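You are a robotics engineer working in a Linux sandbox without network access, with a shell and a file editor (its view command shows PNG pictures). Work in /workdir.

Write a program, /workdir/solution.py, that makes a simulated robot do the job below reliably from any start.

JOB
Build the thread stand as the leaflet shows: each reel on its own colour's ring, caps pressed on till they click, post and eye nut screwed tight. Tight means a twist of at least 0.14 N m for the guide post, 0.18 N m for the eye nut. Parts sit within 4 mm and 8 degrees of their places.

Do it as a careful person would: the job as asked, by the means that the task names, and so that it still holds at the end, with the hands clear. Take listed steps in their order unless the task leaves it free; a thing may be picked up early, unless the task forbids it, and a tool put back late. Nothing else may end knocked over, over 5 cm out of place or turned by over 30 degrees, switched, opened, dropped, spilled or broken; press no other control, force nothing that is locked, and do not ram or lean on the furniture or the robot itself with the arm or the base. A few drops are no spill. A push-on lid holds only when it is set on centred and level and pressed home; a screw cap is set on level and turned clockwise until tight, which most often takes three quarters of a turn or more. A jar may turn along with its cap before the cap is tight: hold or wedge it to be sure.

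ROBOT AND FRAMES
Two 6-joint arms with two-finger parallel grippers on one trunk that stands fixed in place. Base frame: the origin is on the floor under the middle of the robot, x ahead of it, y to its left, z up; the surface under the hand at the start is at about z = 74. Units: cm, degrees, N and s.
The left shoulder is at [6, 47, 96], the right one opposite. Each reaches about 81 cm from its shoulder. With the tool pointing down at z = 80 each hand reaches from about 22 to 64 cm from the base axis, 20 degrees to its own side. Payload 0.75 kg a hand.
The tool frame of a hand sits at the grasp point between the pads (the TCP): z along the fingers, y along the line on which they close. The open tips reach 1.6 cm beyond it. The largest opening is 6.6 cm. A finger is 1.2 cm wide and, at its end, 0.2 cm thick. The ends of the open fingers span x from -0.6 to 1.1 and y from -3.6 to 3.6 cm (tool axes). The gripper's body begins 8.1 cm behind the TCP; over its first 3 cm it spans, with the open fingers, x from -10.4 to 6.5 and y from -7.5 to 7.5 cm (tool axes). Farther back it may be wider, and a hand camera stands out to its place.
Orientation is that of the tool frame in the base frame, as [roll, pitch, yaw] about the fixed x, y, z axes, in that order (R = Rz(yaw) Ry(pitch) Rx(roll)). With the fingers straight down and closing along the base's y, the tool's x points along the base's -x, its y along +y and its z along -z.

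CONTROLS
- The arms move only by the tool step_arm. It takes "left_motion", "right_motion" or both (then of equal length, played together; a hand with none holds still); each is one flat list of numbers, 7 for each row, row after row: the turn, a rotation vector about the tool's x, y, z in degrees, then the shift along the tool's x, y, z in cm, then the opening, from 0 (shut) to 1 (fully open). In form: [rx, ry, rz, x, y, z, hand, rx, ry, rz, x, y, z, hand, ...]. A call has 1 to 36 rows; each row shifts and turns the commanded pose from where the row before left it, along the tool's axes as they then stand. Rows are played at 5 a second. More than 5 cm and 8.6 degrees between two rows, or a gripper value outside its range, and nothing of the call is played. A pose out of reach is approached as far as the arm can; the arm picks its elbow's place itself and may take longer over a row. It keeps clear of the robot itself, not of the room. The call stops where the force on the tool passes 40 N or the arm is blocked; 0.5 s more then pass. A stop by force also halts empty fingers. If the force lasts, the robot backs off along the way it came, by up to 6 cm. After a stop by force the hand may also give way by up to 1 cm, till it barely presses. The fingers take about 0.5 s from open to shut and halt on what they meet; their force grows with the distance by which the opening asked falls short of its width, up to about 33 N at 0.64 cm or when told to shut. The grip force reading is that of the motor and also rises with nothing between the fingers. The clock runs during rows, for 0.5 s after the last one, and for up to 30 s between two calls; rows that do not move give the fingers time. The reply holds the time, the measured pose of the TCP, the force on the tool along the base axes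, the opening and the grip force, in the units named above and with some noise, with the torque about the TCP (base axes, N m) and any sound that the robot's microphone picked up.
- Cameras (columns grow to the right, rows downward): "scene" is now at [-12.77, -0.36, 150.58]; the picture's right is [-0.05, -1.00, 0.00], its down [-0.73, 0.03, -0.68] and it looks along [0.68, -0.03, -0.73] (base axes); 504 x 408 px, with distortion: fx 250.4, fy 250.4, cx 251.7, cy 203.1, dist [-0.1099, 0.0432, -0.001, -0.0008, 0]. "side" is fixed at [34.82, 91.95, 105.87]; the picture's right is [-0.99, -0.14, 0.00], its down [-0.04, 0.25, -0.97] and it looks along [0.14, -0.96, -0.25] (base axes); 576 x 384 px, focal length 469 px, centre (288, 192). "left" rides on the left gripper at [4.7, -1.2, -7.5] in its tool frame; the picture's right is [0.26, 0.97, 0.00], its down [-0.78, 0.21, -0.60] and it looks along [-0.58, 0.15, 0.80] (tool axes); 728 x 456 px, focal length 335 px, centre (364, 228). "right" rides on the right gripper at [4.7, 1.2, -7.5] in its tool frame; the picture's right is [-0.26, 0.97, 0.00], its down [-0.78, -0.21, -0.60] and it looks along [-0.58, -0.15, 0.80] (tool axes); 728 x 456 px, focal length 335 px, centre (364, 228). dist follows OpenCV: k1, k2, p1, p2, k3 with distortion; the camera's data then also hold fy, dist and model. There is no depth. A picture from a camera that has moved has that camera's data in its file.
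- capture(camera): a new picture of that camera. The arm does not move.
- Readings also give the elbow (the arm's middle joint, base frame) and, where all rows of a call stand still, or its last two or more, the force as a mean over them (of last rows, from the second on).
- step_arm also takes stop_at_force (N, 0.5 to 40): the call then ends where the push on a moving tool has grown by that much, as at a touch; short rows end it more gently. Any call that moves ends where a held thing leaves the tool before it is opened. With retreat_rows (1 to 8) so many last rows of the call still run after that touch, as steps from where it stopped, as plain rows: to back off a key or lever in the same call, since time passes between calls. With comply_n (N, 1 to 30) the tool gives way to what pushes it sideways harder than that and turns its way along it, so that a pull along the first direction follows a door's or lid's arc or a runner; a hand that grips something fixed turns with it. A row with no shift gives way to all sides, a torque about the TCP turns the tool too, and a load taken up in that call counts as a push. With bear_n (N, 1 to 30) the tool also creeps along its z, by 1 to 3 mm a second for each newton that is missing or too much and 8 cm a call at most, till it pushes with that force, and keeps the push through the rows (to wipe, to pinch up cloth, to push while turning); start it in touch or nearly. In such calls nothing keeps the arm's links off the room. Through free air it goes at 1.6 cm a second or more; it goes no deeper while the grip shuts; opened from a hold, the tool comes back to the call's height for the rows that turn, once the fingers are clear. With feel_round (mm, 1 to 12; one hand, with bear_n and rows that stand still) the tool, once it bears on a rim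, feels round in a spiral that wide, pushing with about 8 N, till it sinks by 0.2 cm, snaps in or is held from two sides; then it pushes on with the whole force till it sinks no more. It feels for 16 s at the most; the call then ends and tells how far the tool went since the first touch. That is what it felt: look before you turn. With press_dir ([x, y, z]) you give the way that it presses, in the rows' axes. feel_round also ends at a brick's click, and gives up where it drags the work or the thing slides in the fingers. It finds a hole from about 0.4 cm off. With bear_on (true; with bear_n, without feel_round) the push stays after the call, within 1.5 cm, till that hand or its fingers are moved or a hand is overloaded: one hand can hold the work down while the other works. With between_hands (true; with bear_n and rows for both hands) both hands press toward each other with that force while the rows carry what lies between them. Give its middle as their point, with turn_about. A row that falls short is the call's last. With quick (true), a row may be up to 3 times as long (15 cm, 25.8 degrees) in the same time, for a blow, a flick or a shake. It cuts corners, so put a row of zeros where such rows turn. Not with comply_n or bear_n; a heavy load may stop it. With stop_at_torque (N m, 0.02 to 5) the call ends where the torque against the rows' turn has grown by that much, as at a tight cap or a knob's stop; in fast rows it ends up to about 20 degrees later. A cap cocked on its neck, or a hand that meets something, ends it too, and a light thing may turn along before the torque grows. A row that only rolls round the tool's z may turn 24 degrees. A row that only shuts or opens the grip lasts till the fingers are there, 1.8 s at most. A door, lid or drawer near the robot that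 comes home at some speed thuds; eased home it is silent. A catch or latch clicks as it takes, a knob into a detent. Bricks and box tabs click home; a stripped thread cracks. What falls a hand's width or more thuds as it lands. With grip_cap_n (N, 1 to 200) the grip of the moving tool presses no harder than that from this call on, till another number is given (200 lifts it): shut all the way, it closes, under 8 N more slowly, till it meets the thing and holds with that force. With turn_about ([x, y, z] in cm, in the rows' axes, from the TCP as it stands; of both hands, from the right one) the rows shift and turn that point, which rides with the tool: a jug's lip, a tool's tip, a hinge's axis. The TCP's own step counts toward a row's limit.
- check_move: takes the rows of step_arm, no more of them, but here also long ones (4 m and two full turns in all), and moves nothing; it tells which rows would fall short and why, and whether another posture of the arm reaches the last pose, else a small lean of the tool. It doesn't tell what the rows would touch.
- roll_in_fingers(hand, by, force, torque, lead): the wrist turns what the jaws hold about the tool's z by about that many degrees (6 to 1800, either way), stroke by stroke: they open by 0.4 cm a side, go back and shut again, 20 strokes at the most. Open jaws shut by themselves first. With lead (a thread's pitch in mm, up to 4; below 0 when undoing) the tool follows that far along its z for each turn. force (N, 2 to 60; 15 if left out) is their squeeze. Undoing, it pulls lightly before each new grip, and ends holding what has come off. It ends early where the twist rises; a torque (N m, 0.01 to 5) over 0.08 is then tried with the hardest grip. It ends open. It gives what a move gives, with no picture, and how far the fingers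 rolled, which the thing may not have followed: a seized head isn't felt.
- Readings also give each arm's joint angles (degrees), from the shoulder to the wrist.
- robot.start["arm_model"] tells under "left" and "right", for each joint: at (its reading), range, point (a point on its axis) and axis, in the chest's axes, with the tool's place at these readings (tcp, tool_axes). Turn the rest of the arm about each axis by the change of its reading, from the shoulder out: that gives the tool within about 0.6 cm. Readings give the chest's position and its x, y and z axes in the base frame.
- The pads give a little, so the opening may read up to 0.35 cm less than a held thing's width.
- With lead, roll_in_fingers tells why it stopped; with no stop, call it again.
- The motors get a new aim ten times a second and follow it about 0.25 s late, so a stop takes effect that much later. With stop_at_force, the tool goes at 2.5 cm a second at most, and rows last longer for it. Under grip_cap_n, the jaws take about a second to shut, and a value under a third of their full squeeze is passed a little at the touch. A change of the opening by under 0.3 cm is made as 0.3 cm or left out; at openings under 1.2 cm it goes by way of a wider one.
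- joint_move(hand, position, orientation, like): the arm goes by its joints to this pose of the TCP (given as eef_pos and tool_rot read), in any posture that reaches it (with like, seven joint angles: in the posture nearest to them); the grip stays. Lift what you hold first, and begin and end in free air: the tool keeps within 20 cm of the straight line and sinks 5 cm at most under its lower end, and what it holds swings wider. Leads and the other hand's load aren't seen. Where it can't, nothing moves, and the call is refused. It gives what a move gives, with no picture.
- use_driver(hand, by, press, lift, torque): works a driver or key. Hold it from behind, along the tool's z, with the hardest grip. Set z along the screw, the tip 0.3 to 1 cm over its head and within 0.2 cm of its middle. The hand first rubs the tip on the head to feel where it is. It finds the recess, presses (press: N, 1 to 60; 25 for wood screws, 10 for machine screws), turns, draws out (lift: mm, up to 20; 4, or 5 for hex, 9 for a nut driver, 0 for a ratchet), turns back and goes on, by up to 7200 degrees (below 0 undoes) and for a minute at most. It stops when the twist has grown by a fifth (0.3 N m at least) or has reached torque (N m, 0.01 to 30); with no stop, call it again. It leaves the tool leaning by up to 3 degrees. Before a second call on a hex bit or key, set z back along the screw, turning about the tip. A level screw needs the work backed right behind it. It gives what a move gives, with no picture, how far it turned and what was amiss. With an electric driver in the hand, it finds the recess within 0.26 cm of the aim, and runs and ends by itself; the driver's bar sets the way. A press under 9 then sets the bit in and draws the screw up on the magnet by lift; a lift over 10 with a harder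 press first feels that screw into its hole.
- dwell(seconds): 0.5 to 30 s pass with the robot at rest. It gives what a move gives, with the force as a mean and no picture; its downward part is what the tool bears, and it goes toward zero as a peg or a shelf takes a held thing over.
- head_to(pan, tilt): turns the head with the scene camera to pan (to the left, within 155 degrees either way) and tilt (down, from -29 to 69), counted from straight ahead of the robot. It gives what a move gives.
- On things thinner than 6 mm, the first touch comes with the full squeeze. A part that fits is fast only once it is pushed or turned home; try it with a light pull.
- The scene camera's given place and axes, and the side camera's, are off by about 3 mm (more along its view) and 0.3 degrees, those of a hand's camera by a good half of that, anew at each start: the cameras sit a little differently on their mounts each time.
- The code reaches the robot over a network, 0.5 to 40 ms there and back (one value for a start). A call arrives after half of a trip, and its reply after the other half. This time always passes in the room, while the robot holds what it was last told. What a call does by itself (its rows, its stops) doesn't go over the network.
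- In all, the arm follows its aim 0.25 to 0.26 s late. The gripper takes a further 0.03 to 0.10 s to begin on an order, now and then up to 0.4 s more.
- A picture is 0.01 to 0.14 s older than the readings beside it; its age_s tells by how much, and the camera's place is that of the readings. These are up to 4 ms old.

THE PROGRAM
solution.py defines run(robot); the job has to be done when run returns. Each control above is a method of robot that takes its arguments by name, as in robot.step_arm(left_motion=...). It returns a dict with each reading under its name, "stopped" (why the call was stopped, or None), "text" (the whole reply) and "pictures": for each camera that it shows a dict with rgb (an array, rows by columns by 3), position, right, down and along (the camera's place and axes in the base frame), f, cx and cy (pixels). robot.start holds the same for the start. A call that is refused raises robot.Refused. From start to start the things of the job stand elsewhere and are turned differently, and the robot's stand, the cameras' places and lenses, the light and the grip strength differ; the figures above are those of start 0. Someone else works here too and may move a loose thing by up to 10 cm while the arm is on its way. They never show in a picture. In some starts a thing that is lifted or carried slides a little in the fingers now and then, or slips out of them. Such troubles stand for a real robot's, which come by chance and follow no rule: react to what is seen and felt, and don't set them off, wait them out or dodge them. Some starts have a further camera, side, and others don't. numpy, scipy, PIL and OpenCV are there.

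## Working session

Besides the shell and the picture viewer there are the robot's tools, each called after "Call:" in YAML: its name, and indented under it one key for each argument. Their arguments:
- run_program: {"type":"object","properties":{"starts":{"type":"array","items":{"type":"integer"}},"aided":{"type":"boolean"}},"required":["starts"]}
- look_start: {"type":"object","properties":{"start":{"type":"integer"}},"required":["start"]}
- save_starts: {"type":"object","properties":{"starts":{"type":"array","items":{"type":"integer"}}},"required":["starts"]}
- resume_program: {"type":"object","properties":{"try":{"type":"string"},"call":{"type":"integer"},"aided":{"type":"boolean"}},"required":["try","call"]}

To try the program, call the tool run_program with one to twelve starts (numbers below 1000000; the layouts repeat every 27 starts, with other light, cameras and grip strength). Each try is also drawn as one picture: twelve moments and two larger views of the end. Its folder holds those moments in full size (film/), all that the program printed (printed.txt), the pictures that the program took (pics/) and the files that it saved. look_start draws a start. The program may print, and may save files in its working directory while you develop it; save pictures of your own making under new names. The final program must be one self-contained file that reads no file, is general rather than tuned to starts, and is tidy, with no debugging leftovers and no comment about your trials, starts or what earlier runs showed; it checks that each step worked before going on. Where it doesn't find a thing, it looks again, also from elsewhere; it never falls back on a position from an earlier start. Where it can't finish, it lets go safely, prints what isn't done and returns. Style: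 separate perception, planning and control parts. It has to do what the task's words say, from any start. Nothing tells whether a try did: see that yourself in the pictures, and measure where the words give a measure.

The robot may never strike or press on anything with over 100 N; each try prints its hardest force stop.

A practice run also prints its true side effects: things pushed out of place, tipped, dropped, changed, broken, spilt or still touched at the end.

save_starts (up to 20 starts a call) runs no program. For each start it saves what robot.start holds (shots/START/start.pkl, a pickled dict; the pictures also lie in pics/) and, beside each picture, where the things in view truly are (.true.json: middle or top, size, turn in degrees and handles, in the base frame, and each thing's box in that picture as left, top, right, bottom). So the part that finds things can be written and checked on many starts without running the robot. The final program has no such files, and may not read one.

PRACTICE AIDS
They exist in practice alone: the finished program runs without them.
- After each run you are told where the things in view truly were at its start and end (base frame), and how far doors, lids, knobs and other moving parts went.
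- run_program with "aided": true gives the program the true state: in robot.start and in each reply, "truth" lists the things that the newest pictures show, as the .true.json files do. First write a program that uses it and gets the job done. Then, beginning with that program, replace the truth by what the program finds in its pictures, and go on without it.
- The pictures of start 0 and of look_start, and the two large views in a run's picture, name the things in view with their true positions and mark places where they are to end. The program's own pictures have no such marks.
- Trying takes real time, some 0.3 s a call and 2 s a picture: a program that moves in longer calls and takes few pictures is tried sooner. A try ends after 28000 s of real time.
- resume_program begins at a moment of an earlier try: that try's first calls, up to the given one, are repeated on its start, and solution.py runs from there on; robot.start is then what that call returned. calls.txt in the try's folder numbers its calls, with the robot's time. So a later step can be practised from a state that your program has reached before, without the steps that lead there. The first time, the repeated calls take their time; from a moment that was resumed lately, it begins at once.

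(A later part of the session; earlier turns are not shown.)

```bash
cd /workdir; cat src/e_view.py src/f_find.py src/g_loose.py
```

```text
# =============================================================================
# Perception
# =============================================================================

class View:
    """A picture without distortion, the place of its camera, and the robot's own
    solids that stand in it."""

    def __init__(self, picture, at, rot, own=()):
        self.rgb, self.at, self.rot, self.own = picture["rgb"], at, rot, list(own)
        self.focal = picture["f"]
        self.centre = np.array([picture["cx"], picture["cy"]]) - 0.5
        if np.any(picture.get("dist", 0)):
            lens = np.array([[self.focal, 0, self.centre[0]], [0, picture["fy"], self.centre[1]], [0, 0, 1]])
            self.focal, self.centre = 2 * self.focal, 2 * self.centre
            ideal = np.array([[self.focal, 0, self.centre[0]], [0, self.focal, self.centre[1]], [0, 0, 1]])
            size = (2 * self.rgb.shape[1], 2 * self.rgb.shape[0])
            maps = cv2.initUndistortRectifyMap(lens, np.array(picture["dist"], float), None, ideal, size, cv2.CV_32FC1)
            self.rgb = cv2.remap(self.rgb, *maps, cv2.INTER_CUBIC)

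    def project(self, points):
        c = (points - self.at) @ self.rot
        return self.centre + self.focal * c[..., :2] / np.maximum(c[..., 2:], 0.1)

    def ray(self, pixel):
        d = (np.asarray(pixel, float) - self.centre) / self.focal
        return unit(np.concatenate([d, np.ones_like(d[..., :1])], -1)) @ self.rot.T

    def on_level(self, pixel, z):
        ray = self.ray(pixel)
        return self.at + ray * (z - self.at[2]) / ray[..., 2:]

    def sample(self, pixels):
        flat = pixels.reshape(len(pixels), -1, 2).astype(np.float32)
        colours = cv2.remap(self.rgb, flat, None, cv2.INTER_LINEAR, borderMode=cv2.BORDER_REPLICATE)
        return colours.reshape(*pixels.shape[:-1], 3).astype(np.float32)

    def shows(self, points, solids=(), border=3):
        """Which points lie in the picture with nothing in front of them."""
        pixels = self.project(points)
        shown = np.all((pixels > border) & (pixels < np.array(self.rgb.shape[1::-1]) - 1 - border), 1)
        for solid in [*self.own, *solids]:
            if shown.any():
                shown[shown] = ~solid.hides(points[shown], self.at)
        return shown

    def edges(self, thing, solids, reach):
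        """Look across each line of the thing for edges, `reach` pixels to either side.
        Gives how each line moves with the thing, and the edges' offsets and strengths."""
        points, tangents = thing.lines(self.at, 4 * np.linalg.norm(thing.at - self.at) / self.focal)
        shown = self.shows(points, solids)
        points, tangents = points[shown], tangents[shown]
        steps = np.arange(-reach - 1.5, reach + 1.6, 0.5)
        if not len(points):
            return np.zeros((0, 6)), np.zeros((0, len(steps) - 6)), np.zeros((0, len(steps) - 6))
        pixels = self.project(points)
        along = unit(self.project(points + 0.01 * tangents) - pixels + 1e-9)
        normal = along[:, ::-1] * [1, -1]
        grid = (pixels[:, None, None] + steps[:, None, None] * normal[:, None, None]
                + np.arange(-1.5, 1.6)[:, None] * along[:, None, None])
        profile = self.sample(grid).mean(2)
        change = (profile[:, 4:] + profile[:, 3:-1] - profile[:, 1:-3] - profile[:, :-4]) / 3
        slope = np.linalg.norm(change, axis=2) / (6 + 0.03 * profile[:, 2:-2].mean(2))
        left, middle, right = slope[:, :-2], slope[:, 1:-1], slope[:, 2:]
        peak = (middle > left) & (middle >= right)
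        offsets = steps[3:-3] + 0.25 * peak * (left - right) / np.minimum(left - 2 * middle + right, -1e-6)
        strengths = peak * middle ** 3 / (middle ** 3 + 1)
        c = (points - self.at) @ self.rot
        push = np.c_[normal, -np.einsum("ij,ij->i", normal, c[:, :2]) / c[:, 2]] * self.focal / c[:, 2:] @ self.rot.T
        return np.c_[push, np.cross(points - thing.at, push)], offsets, strengths


class HandView(View):
    """A hand camera's picture, with the joint readings that it was taken at."""

    def __init__(self, picture, chain, q, width):
        super().__init__(picture, *chain.eye(q))
        self.chain, self.q, self.width = chain, q, width
        self.update()

    def update(self):
        """Place the camera by what is now known of the arm."""
        self.at, self.rot = self.chain.eye(self.q)
        self.own = [finger.placed(*self.chain.pose(self.q)) for finger in Gripper.fingers(self.width)]
        return self


class Fit:
    """Moves a thing till its lines lie on the pictures' edges.  `spread` says how far
    it may shift and turn from where it was, along the axes `frame`."""

    NOISE = 1.0     # pixels; neighbouring points of a line err together

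    def __init__(self, thing, views, solids, spread, reaches=(6, 3, 2), frame=np.eye(3)):
        axes = np.kron(np.eye(2), frame)
        prior = axes @ np.diag(1 / np.square(spread)) @ axes.T
        at, rot = thing.at.copy(), thing.rot.copy()
        for reach in reaches:
            moves, offsets, strengths = map(np.vstack, zip(*[v.edges(thing, solids, reach) for v in views]))
            gone = np.r_[thing.at - at, log_rot(thing.rot @ rot.T)]
            step = np.zeros(6)
            for width in np.geomspace(reach / 2, max(0.6, reach / 5), 6):
                weights = strengths * np.exp(-0.5 * np.square((offsets - (moves @ step)[:, None]) / width))
                total = weights.sum(1) + 1e-9
                trust = total / (total + 0.25) / max(self.NOISE, width) ** 2
                self.information = moves.T @ (moves * trust[:, None])
                pull = moves.T @ (trust * (weights * offsets).sum(1) / total)
                step = np.linalg.solve(self.information + prior, pull - prior @ gone)
            thing.at, thing.rot = thing.at + step[:3], exp_rot(step[3:]) @ thing.rot
        near = strengths * np.exp(-0.5 * np.square((offsets - (moves @ step)[:, None]) / 0.8))
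        self.thing, self.count = thing, len(moves)
        self.support = near.max(1).sum() / (self.count + 5)
        self.clear = self.support > 0.42 and self.count > 25     # whether the pictures show it there


class Plan:
    """A picture laid out flat on a level, as seen from above; rows run along x."""

    def __init__(self, view, centre, half, z, cell):
        self.view, self.cell = view, cell
        x, y = (c + np.arange(-int(h / cell), int(h / cell) + 1) * cell for c, h in zip(centre, half))
        self.points = np.stack(np.broadcast_arrays(x[:, None], y, z), -1)
        self.tone = np.log(view.sample(view.project(self.points)) + 8)

    def kernel(self, half):
        """Offsets (x, y) of the cells of a filter that reaches that far."""
        steps = np.arange(-int(half / self.cell), int(half / self.cell) + 1) * self.cell
        return np.stack(np.meshgrid(steps, steps, indexing="ij"), -1)

    @staticmethod
    def contrast(image, inner, outer):
        kernel = (inner / inner.sum() - outer / outer.sum()).astype(np.float32)
        return cv2.filter2D(image, -1, kernel, borderType=cv2.BORDER_REPLICATE)

    def shifted(self, image, offset):
        move = np.array([[1, 0, -offset[1] / self.cell], [0, 1, -offset[0] / self.cell]])
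        return cv2.warpAffine(image, move, image.shape[1::-1])

    def cells(self, points):
        """Row and column, not rounded, in which the picture shows each point."""
        eye, corner = self.view.at, self.points[0, 0]
        return (eye + (points - eye) * (eye[2] - corner[2]) / (eye[2] - points[:, 2:]) - corner)[:, :2] / self.cell

    def cover(self, dots):
        """The cells that a solid with these points covers."""
        dots = dots[dots[:, 2] < self.view.at[2] - 0.5]
        mask = np.zeros(self.points.shape[:2], np.uint8)
        if len(dots):
            cv2.fillConvexPoly(mask, cv2.convexHull(np.round(4 * self.cells(dots)[:, ::-1]).astype(np.int32)), 1, shift=2)
        return mask > 0

    def peak(self, image):
        cell = np.unravel_index(image.argmax(), image.shape)
        return image[cell], self.points[cell]


WORK_MIDDLE, WORK_HALF = (53, 0), (33, 62)
RING_TONES = np.array([[-0.22, 0.72, 0.03], [-0.45, 0.11, 1.15], [0.46, 0.75, 1.01], [-0.3, 0.6, 0.85]])


def find_base(view, centre, half, rises=(0,), yaws=np.radians(np.arange(0, 360, 4))):
    """The base by its four rings, whose colours stand out from the wood round them."""
    best = (0, None)
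    for rise in rises:
        plan = Plan(view, centre, half, Bench.BASE_TOP + rise, 0.3)
        r = np.linalg.norm(plan.kernel(3), axis=-1)
        step = plan.contrast(plan.tone, (r > 1.65) & (r < 2.25), (r > 2.5) & (r < 3))
        rings = []
        for tone in RING_TONES:
            share = step @ tone / (tone @ tone)
            stray = np.linalg.norm(step - share[..., None] * tone, axis=-1) / np.linalg.norm(tone)
            rings.append(np.clip(share - stray, 0, 1).astype(np.float32))
        for yaw in yaws:
            found = [plan.shifted(ring, rot_z(yaw) @ hole) for ring, hole in zip(rings, Base.HOLES)]
            score, at = plan.peak(sum(np.sqrt(f) for f in found))
            if score > best[0]:
                best = (score, Base(at, rot_z(yaw)))
    return best[1] if best[0] > 1.7 else None


def find_mat(view):
    """The mat by its border, where grey felt meets the table's wood."""
    plan = Plan(view, WORK_MIDDLE, WORK_HALF, Bench.FELT, 0.5)
    grey = plan.tone[..., 2] - plan.tone[..., 0]
    grey = np.clip((grey - np.percentile(grey, 25)) / 0.3, 0, 1)
    offsets = plan.kernel(42)
    best = (0, None)
    for yaw in np.radians(np.arange(-30, 31, 1.5)):
        inside = (Mat.HALF - np.abs(offsets @ rot_z(yaw)[:2, :2])).min(-1)
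        score, at = plan.peak(plan.contrast(grey, (inside > 0) & (inside < 2), (inside < 0) & (inside > -2)))
        if score > best[0]:
            best = (score, Mat(at, rot_z(yaw)))
    return best[1] if best[0] > 0.25 else None


def find_leaflet(view, mat):
    """The leaflet, a big white sheet that leans back from its lower edge, as solids."""
    plan = Plan(view, WORK_MIDDLE, WORK_HALF, Bench.TABLE, 0.5)
    felt = np.median(plan.tone[mat.inside(plan.points) > 2], 0)
    tone = plan.tone - felt
    white = (tone[..., 0] - tone[..., 2] < 0.2) & (tone[..., 2] > 0.1) & (mat.inside(plan.points) < -1.5)
    white = cv2.morphologyEx((white & (plan.points[..., 0] > mat.at[0])).astype(np.uint8), cv2.MORPH_CLOSE, np.ones((3, 3)))
    white = cv2.morphologyEx(white, cv2.MORPH_OPEN, np.ones((3, 3)))
    _, labels, stats, _ = cv2.connectedComponentsWithStats(white)
    sheet = (white > 0) & (stats[labels, cv2.CC_STAT_AREA] * plan.cell ** 2 > 40)
    if sheet.sum() * plan.cell ** 2 < 200:
        return []
    columns = np.flatnonzero(sheet.any(0))
    edge = plan.points[sheet.argmax(0)[columns], columns]
    turns = rot_z(np.radians(np.arange(-40, 41)))
    depths = edge @ turns[..., 0].T
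    turn = turns[(np.abs(depths - np.percentile(depths, 30, 0)) < 0.6).sum(0).argmax()]
    edge = edge @ turn
    front = np.percentile(edge[:, 0], 30)
    ends = edge[edge[:, 0] < front + 8, 1]
    corners = [(front + back, y, Bench.TABLE + up) for back, up in ((-0.5, 0), (5, 31), (20, 31), (20, 0))
               for y in (ends.min() - 1, ends.max() + 1)]
    return [Block(np.array(corners) @ turn.T)]


class Calibration:
    """Learns how both arms differ from their readings, from what their cameras see of
    the base.  The base may have stood in several places."""

    ARM_SPREAD = np.r_[np.radians([2.5] * 6), [0.5] * 3, np.radians([0.25] * 2), [0.12] * 3, np.radians([0.2] * 3)]
    ARM_NOISE = np.diag(np.square([0.035] * 3 + [0.001] * 3))

    def __init__(self, chains):
        self.chains = chains
        self.sightings = {side: [] for side in chains}
        self.guess = np.zeros(34)
        self.spread = np.tile(self.ARM_SPREAD, 2)
        self.values = self.guess.copy()

    def add_place(self, base, spread):
        place = [*base.at[:2], math.atan2(base.rot[1, 0], base.rot[0, 0])]
        self.guess, self.values = np.r_[self.guess, place], np.r_[self.values, place]
        self.spread = np.r_[self.spread, spread, spread, 0.03 * spread]

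    def add(self, side, view, fit):
        axes = np.kron(np.eye(2), view.rot)
        doubt = np.linalg.inv(axes.T @ fit.information @ axes) + self.ARM_NOISE
        self.sightings[side].append((view.q, len(self.values) - 3, (fit.thing.at - view.at) @ view.rot,
                                     view.rot.T @ fit.thing.rot, np.linalg.cholesky(np.linalg.inv(doubt)).T))
        self.values = least_squares(self.misses, self.values, x_scale=self.spread, loss="soft_l1", f_scale=3,
                                    max_nfev=12).x
        for chain, error in zip(self.chains.values(), self.values[:34].reshape(2, 17)):
            chain.error = error

    def misses(self, values):
        misses = [(values - self.guess) / self.spread]
        for (side, chain), error in zip(self.chains.items(), values[:34].reshape(2, 17)):
            if self.sightings[side]:
                q, place, at, rot, weight = map(np.array, zip(*self.sightings[side]))
                eye_at, eye_rot = chain.eye(q, error)
                base_at = np.c_[values[place], values[place + 1], np.full(len(q), Bench.BASE_TOP)]
                miss = np.c_[np.einsum("ni,nij->nj", base_at - eye_at, eye_rot) - at,
                             log_rot(inverse(eye_rot) @ rot_z(values[place + 2]) @ inverse(rot))]
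                misses.append(np.einsum("nij,nj->ni", weight, miss).ravel())
        return np.concatenate(misses)

    @property
    def base(self):
        x, y, yaw = self.values[-3:]
        return Base([x, y, Bench.BASE_TOP], rot_z(yaw))


# Each kind of part: its shape, its tone against the felt (brightness, red over green and
# blue over green, all as logarithms), and how much that varies.
KINDS = {
    "spindle": (SPINDLE, (-0.1, 0.17, -0.3), (0.45, 0.08, 0.14)),
    "green": (REEL, (-1.6, -0.9, -1.1), (0.7, 0.4, 0.45)),
    "blue": (REEL, (-1.6, -0.55, 1.0), (0.7, 0.35, 0.4)),
    "silver": (REEL, (-0.95, -0.1, 0.12), (0.36, 0.1, 0.1)),
    "teal": (REEL, (-1.6, -1.6, 0.18), (0.7, 0.7, 0.25)),
    "cap": (CAP, (0.45, -0.03, 0.07), (0.2, 0.07, 0.09)),
    "post": (POST, (-0.6, -0.15, 0.25), (0.7, 0.12, 0.14)),
    "disc": (DISC, (-0.55, 0.9, 0.0), (0.5, 0.35, 0.25)),
    "nut": (NUT, (-0.8, 0.27, -0.75), (0.6, 0.14, 0.27)),
}
WOOD_TONE = np.array([-0.22, 0.18, -0.22])
TONE_AXES = np.array([[1 / 3, 1, 0], [1 / 3, -1, -1], [1 / 3, 0, 1]])

# The tilts of its axis, in degrees, at which a shape rests on a flat floor and against an edge.
TILTS = {SPINDLE: ((0, 90), (80, 100)), REEL: ((0, 90), (70,)), CAP: ((0, 90), (20, 38)),
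         POST: ((0, 88), (80, 96)), DISC: ((0,), (15, 30)), NUT: ((0, 90, 114), (25, 70))}
STEADY = {SPINDLE: (0, 90), REEL: (0, 90, 180), CAP: (0, 90, 180), POST: (0, 88), DISC: (0, 90, 180), NUT: (0,)}


def likely_axes(shape, on_edge):
    """The ways in which a loose part may lie."""
    flat, leaning = TILTS[shape]
    step = min(20, 60 / shape.length)
    axes = [UP]
    for tilt in flat[1:] + leaning * on_edge:
        turn = 180 if tilt == 90 and shape in (REEL, CAP) else 360
        axes += list((rot_z(np.radians(np.arange(0, turn, step))) @ rot_y(np.radians(tilt)))[..., 2])
    return axes


class Search(Plan):
    """Looks for loose parts in a region of a picture."""

    def __init__(self, view, bench, centre, half, cell, on_base=False):
        super().__init__(view, centre, half, (Bench.BASE_TOP if on_base else Bench.FELT) + 1, cell)
        self.bench, self.on_base = bench, on_base
        self.colours = np.exp(self.tone)
        pixels = view.project(self.points)
        self.seen = np.all((pixels > 2) & (pixels < np.array(view.rgb.shape[1::-1]) - 3), -1)
        self.clear = self.seen.copy()
        for solid in view.own + bench.screens():
            covered = self.seen & self.cover(solid.dots(1.0) if isinstance(solid, Part) or solid in view.own else solid.corners)
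            self.clear &= ~covered
            self.seen[covered] = ~solid.hides(self.points[covered], view.at)
        tone = self.tone @ TONE_AXES
        ground = tone - WOOD_TONE * (bench.mat.inside(view.on_level(pixels, Bench.FELT)) < 0)[..., None]
        felt = np.median(ground[self.clear], 0) if self.clear.any() else np.zeros(3)
        light = np.clip(128 + 100 * (ground[..., 0] - felt[0]) * self.clear, 0, 255).astype(np.uint8)
        light = (cv2.medianBlur(light, 2 * int(4 / cell) + 1) - 128.0) / 100
        felt = felt + light[..., None] * [1, 0, 0]
        self.tone = tone - felt
        self.headroom = np.log(263) - felt[..., 0]
        self.ground = np.abs((ground - felt) / [0.3, 0.1, 0.12]).max(-1) < 1

    @functools.lru_cache(16)
    def paint(self, kind):
        """How well each cell has the kind's colour, from 0 to 1."""
        _, tone, spread = KINDS[kind]
        off = (self.tone - tone) / spread
        if kind == "cap":
            off[..., 0] = np.minimum(self.tone[..., 0] / np.clip(self.headroom / 0.8, 0.3, 1) - tone[0], 0) / spread[0]
        return (np.exp(-0.5 * np.square(np.square(off).sum(-1) / 2.2)) * self.seen).astype(np.float32)

    def edges(self):
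        """For each of eight directions, where an edge runs that way."""
        colours = cv2.GaussianBlur(self.colours, (0, 0), 0.7)
        down, right = np.gradient(colours, axis=(0, 1))
        maps = []
        for c, s, _ in level(np.arange(8) * np.pi / 8):
            sharp = np.linalg.norm(c * right - s * down, axis=2) - 1.5 * np.linalg.norm(c * down + s * right, axis=2)
            sharp = np.maximum(sharp, 0) / (4 + 0.02 * colours.mean(2))
            maps.append(np.where(self.seen, cv2.dilate(sharp / (sharp + 1), np.ones((3, 3))), 0.3))
        return np.array(maps, np.float32)

    def spots(self, kind, most=6):
        """Places with the kind's colour and bare ground round them, the likeliest first."""
        shape = KINDS[kind][0]
        r = np.linalg.norm(self.kernel(4.5), axis=-1)
        paint = self.paint(kind) * self.clear
        score = self.contrast(paint, r < 0.85 * shape.radius, (r > 3.3) & (r < 4.5))
        bare = cv2.blur((self.ground | ~self.clear).astype(np.float32), r.shape)
        score *= np.clip(bare / 0.6, 0, 1) ** 2
        spots = []
        while len(spots) < most and score.max() > 0.12:
            value, at = self.peak(score)
            apart = np.linalg.norm(self.points - at, axis=-1)
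            blob = paint * (apart < max(shape.radius, shape.length / 2) + 0.6)
            spots.append((value, np.tensordot(blob, self.points, 2) / blob.sum()))
            score[apart < max(2.2 * shape.radius, shape.length / 2)] = 0
        return spots

    def guesses(self, kind, near, reach):
        """Slide the part, lying in each likely way, to where its lines and its colour
        agree best with the picture, at most `reach` from a place.  The best come first."""
        shape, n = KINDS[kind][0], int(reach / self.cell)
        layers = np.pad(np.vstack([self.edges, [self.paint(kind)]]), ((0, 0), (n, n), (n, n)))
        windows = sliding_window_view(layers, (2 * n + 1,) * 2, (1, 2))
        on_edge = not self.on_base and abs(self.bench.mat.inside(near)) < reach + max(shape.radius, shape.length / 2)
        flat = Bench.BASE_TOP if self.on_base else Bench.FELT if self.bench.mat.inside(near) > 0 else Bench.TABLE
        found = []
        for axis in likely_axes(shape, int(on_edge)):
            part = Part(shape, near, axis, kind)
            part.at[2] = part.resting(Bench.FELT - 0.4 if on_edge else flat)
            points, tangents = part.lines(self.view.at, 0.3)
            ahead = self.cells(points + 0.01 * tangents) - self.cells(points)
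            ways = np.round(np.arctan2(ahead[:, 1], ahead[:, 0]) * 8 / np.pi).astype(int) % 8
            lines, skin = (np.clip(np.round(self.cells(p)).astype(int), 0, np.array(self.seen.shape) - 1).T
                           for p in (points, part.dots(0.8)))
            score = windows[(ways, *lines)].mean(0) * (0.3 + np.minimum(windows[(8, *skin)].mean(0), 0.6))
            shift = np.subtract(np.unravel_index(score.argmax(), score.shape), n) * self.cell
            ray = part.at + np.r_[shift, 0] - self.view.at
            if on_edge:
                floor = Bench.TABLE if self.bench.mat.inside(self.view.at + ray) < -0.5 else Bench.FELT
                ray *= (part.resting(floor) - self.view.at[2]) / ray[2]
            part.at = self.view.at + ray
            found.append((score.max(), part))
        return [part for _, part in sorted(found, key=lambda entry: -entry[0])]

    def match(self, part):
        """How well a part's outline agrees with the patch of its colour, from 0 to 1."""
        paint = self.paint(part.kind)
        inside = self.cover(part.dots(0.4)) & self.seen
        near = cv2.dilate(inside.astype(np.uint8), np.ones((int(2.0 / self.cell),) * 2)) > 0
        total, stray = paint[inside].sum(), paint[near & ~inside & self.clear].sum()
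        return min(1, total / (0.3 * inside.sum() + 1)) * (0.4 + 0.6 * total / (total + stray + 1))


def hollow(cap, views):
    """How much darker the middle of a cap's face is than the rest of it, for the face
    that the views show best, and whether that is the cap's top."""
    view = max(views, key=lambda v: abs(unit(v.at - cap.at) @ cap.axis))
    top = (view.at - cap.at) @ cap.axis > 0
    height = CAP.length / 2 * (1 if top else -1)
    middle, rim = (view.sample(view.project(cap.at + circle(r, height, 16)[0] @ cap.rot.T)).mean(1) for r in (0.17, 0.75))
    return 1 - np.percentile(middle, 30) / np.median(rim), top


def colour_of(reel, views):
    """Which of the four colours a reel's thread has."""
    tones = []
    for view in views:
        facing = unit(np.cross(reel.axis, np.cross(view.at - reel.at, reel.axis)))
        points = reel.at + np.linspace(-1.9, 1.9, 9)[:, None] * reel.axis + REEL.radius * facing
        tones += list(np.log(view.sample(view.project(points[:, None]))[view.shows(points), 0] + 8) @ TONE_AXES)
    hue = np.median(tones, 0)[1:] if tones else np.zeros(2)
    return min(Base.COLOURS, key=lambda kind: np.linalg.norm((hue - KINDS[kind][1][1:]) / np.sqrt(KINDS[kind][2][1:])))


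def rested(part, bench, eye):
    """The part at rest on a flat floor, moved there along the line of sight; None if it
    seems to be propped on something."""
    tilt = angle_between(part.axis, UP)
    steady = min(np.radians(STEADY[part.shape]), key=lambda other: abs(other - tilt))
    floors = np.unique(bench.floor(part.dots(1.0)))
    if part.shape is NUT and tilt > 0.8:
        steady = tilt
    flat = Part(part.shape, part.at, (rot_z(math.atan2(*part.axis[1::-1])) @ rot_y(steady))[:, 2], part.kind)
    sink = min(part.at[2] - flat.resting(floors), key=abs)
    if abs(sink) > 1.2 or len(floors) > 1 and (abs(steady - tilt) > 0.12 or abs(sink) > 0.3):
        return None
    flat.at -= sink * (eye - part.at) / (eye - part.at)[2]
    return flat


def follow_up(part, views, bench, spread=0.4):
    """The fit of a part that should be about where it was.  It is taken to rest on a flat
    floor unless the pictures clearly show otherwise."""
    screens = bench.screens(part)
    best = Fit(copy.copy(part), views, screens, [spread, spread, 0.25, 0.08, 0.08, 0.08], (12, 8, 5, 3, 2))
    least = best.support - 0.12
    for start in (part, best.thing):
        flat = rested(start, bench, views[-1].at)
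        if flat:
            tilt = 0.08 if flat.shape is NUT and flat.axis[2] < 0.9 else 0.002
            Fit(flat, views, screens, [spread, spread, 0.02, tilt, tilt, 0.1], (12, 8, 5))
            fit = Fit(flat, views, screens, [0.1, 0.1, 0.1, tilt, tilt, 0.05], (3, 2))
            if fit.support > least:
                best, least = fit, fit.support + 0.02
    return best


def identify(kind, searches, near, reach):
    """The part that best explains what the pictures show near a place, and how well, from 0 to 1."""
    views, bench = [s.view for s in searches], searches[0].bench

    def scored(fit):
        return fit.support * np.mean([s.match(fit.thing) for s in searches]) * min(1, fit.count / 40), fit.thing

    options = []
    for search in searches:
        for part in search.guesses(kind, near, reach)[:4]:
            Fit(part, [search.view], bench.screens(), [0.3, 0.3, 0.2, 0.15, 0.15, 0.15], (5, 3))
            options.append(scored(Fit(part, views, bench.screens(), [0.5, 0.5, 0.5, 0.2, 0.2, 0.2], (10, 6, 4, 3, 2))))
    score, part = scored(follow_up(max(options, key=lambda option: option[0])[1], views, bench, 0.2))
    if part.shape is CAP:
        darker, top = hollow(part, views)
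        if top == (darker > 0.1):
            part = Part(CAP, part.at, -part.axis, kind)
    sunk = part.resting(bench.floor(part.dots(1.0)).min()) - part.at[2] > 0.5
    return 0 if sunk or part.shape is REEL and colour_of(part, views) != kind else score, part


def strips(shape, feet, axes, views, screens):
    """For each way that a slender part might stand, how clearly a strip of its width
    stands out there in the pictures, from 0 to 1."""
    heights = np.linspace(0.22, 0.78, 9) * shape.length
    radii = np.interp(heights - shape.length / 2, *shape.outline[1:-1].T[::-1])
    middles = feet[:, None] + heights[:, None] * axes[:, None]
    total, count = 0, 3
    for view in views:
        across = unit(np.cross(axes[:, None], middles - view.at))
        blur = 1.5 * np.linalg.norm(middles - view.at, axis=-1) / view.focal + 0.12
        tones = [np.log(view.sample(view.project(middles + sign * (radii + out * blur)[..., None] * across)) + 8)
                 for sign in (1, -1) for out in (1, -1)]
        steps = np.minimum(*(np.linalg.norm(tones[k] - tones[k + 1], axis=-1) for k in (0, 2)))
        alike = np.linalg.norm(tones[0] - tones[2], axis=-1)
        shown = view.shows(middles.reshape(-1, 3), screens).reshape(steps.shape)
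        total += (shown * np.tanh(steps / (0.15 + 0.3 * alike))).sum(1)
        count += shown.sum(1)
    return total / count


def find_standing(shape, views, bench, foot, reach):
    """The best fit of a slender part that stands upright near a place or leans on its foot there."""
    x, y = grid(*[np.arange(-reach, reach, 0.25)] * 2)
    upright = np.c_[foot[0] + x, foot[1] + y, 0 * x]
    upright[:, 2] = bench.floor(upright)
    x, y = grid(*[np.arange(-0.4, 0.41, 0.02)] * 2)
    feet = np.vstack([upright, np.tile(foot, (len(x), 1))])
    axes = np.vstack([np.tile(UP, (len(upright), 1)), unit(np.c_[x, y, 1 + 0 * x])])
    scores, fits = strips(shape, feet, axes, views, bench.screens()), []
    middles = feet + shape.length / 2 * axes
    for _ in range(4):
        best = scores.argmax()
        fits.append(follow_up(Part(shape, middles[best], axes[best], shape.name), views, bench))
        scores[np.linalg.norm(middles - middles[best], axis=1) < 1] = 0
    return max(fits, key=lambda fit: fit.support * fit.clear)


def seen_in(seat, views):
    """The best fit of a part in a seat, be it home or not."""
    fits = [Fit(seat.filled(lift), views, seat.bench.screens(seat.part), [0.15, 0.15, 0.25, 0.03, 0.03, 0.001], (8, 5, 3, 2))
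            for lift in np.arange(0, min(seat.depth, 1.5), 0.4)]
    return max(fits, key=lambda fit: fit.support - 0.1 * abs(fit.thing.at[2] - seat.filled().at[2]))


def held_in(view, held, doubt):
    """Where a part is between the fingers, in the tool frame.  It is taken to be within
    `doubt` of where it was, unless the picture clearly shows that it has slid."""
    p, R = view.chain.pose(view.q)

    def fit(x, z, pitch, spread, reaches):
        part = Part(held.shape, Gripper.PAD + [x, 0, z] + rot_y(pitch) @ (held.at - Gripper.PAD),
                    rot_y(pitch) @ held.axis, held.kind).placed(p, R)
        return Fit(part, [view], [], spread * np.array([1, 0.5, 1, 0.2, 0.25, 0.2]), reaches, R)

    best = fit(0, 0, 0, doubt, (8, 5, 3, 2) if doubt > 0.1 else (3, 2))
    least = best.support + 0.08
    for start in itertools.product((0, -0.4, 0.4), (0, -0.4, 0.4), (0, -0.2, 0.2)):
        other = fit(*start, 0.25, (12, 8, 5, 3, 2))
        if other.support > least:
            best, least = other, other.support + 0.03
        if best.support > 0.55:
            break
    return best.thing.placed(-R.T @ p, R.T) if best.support > 0.3 else held
```

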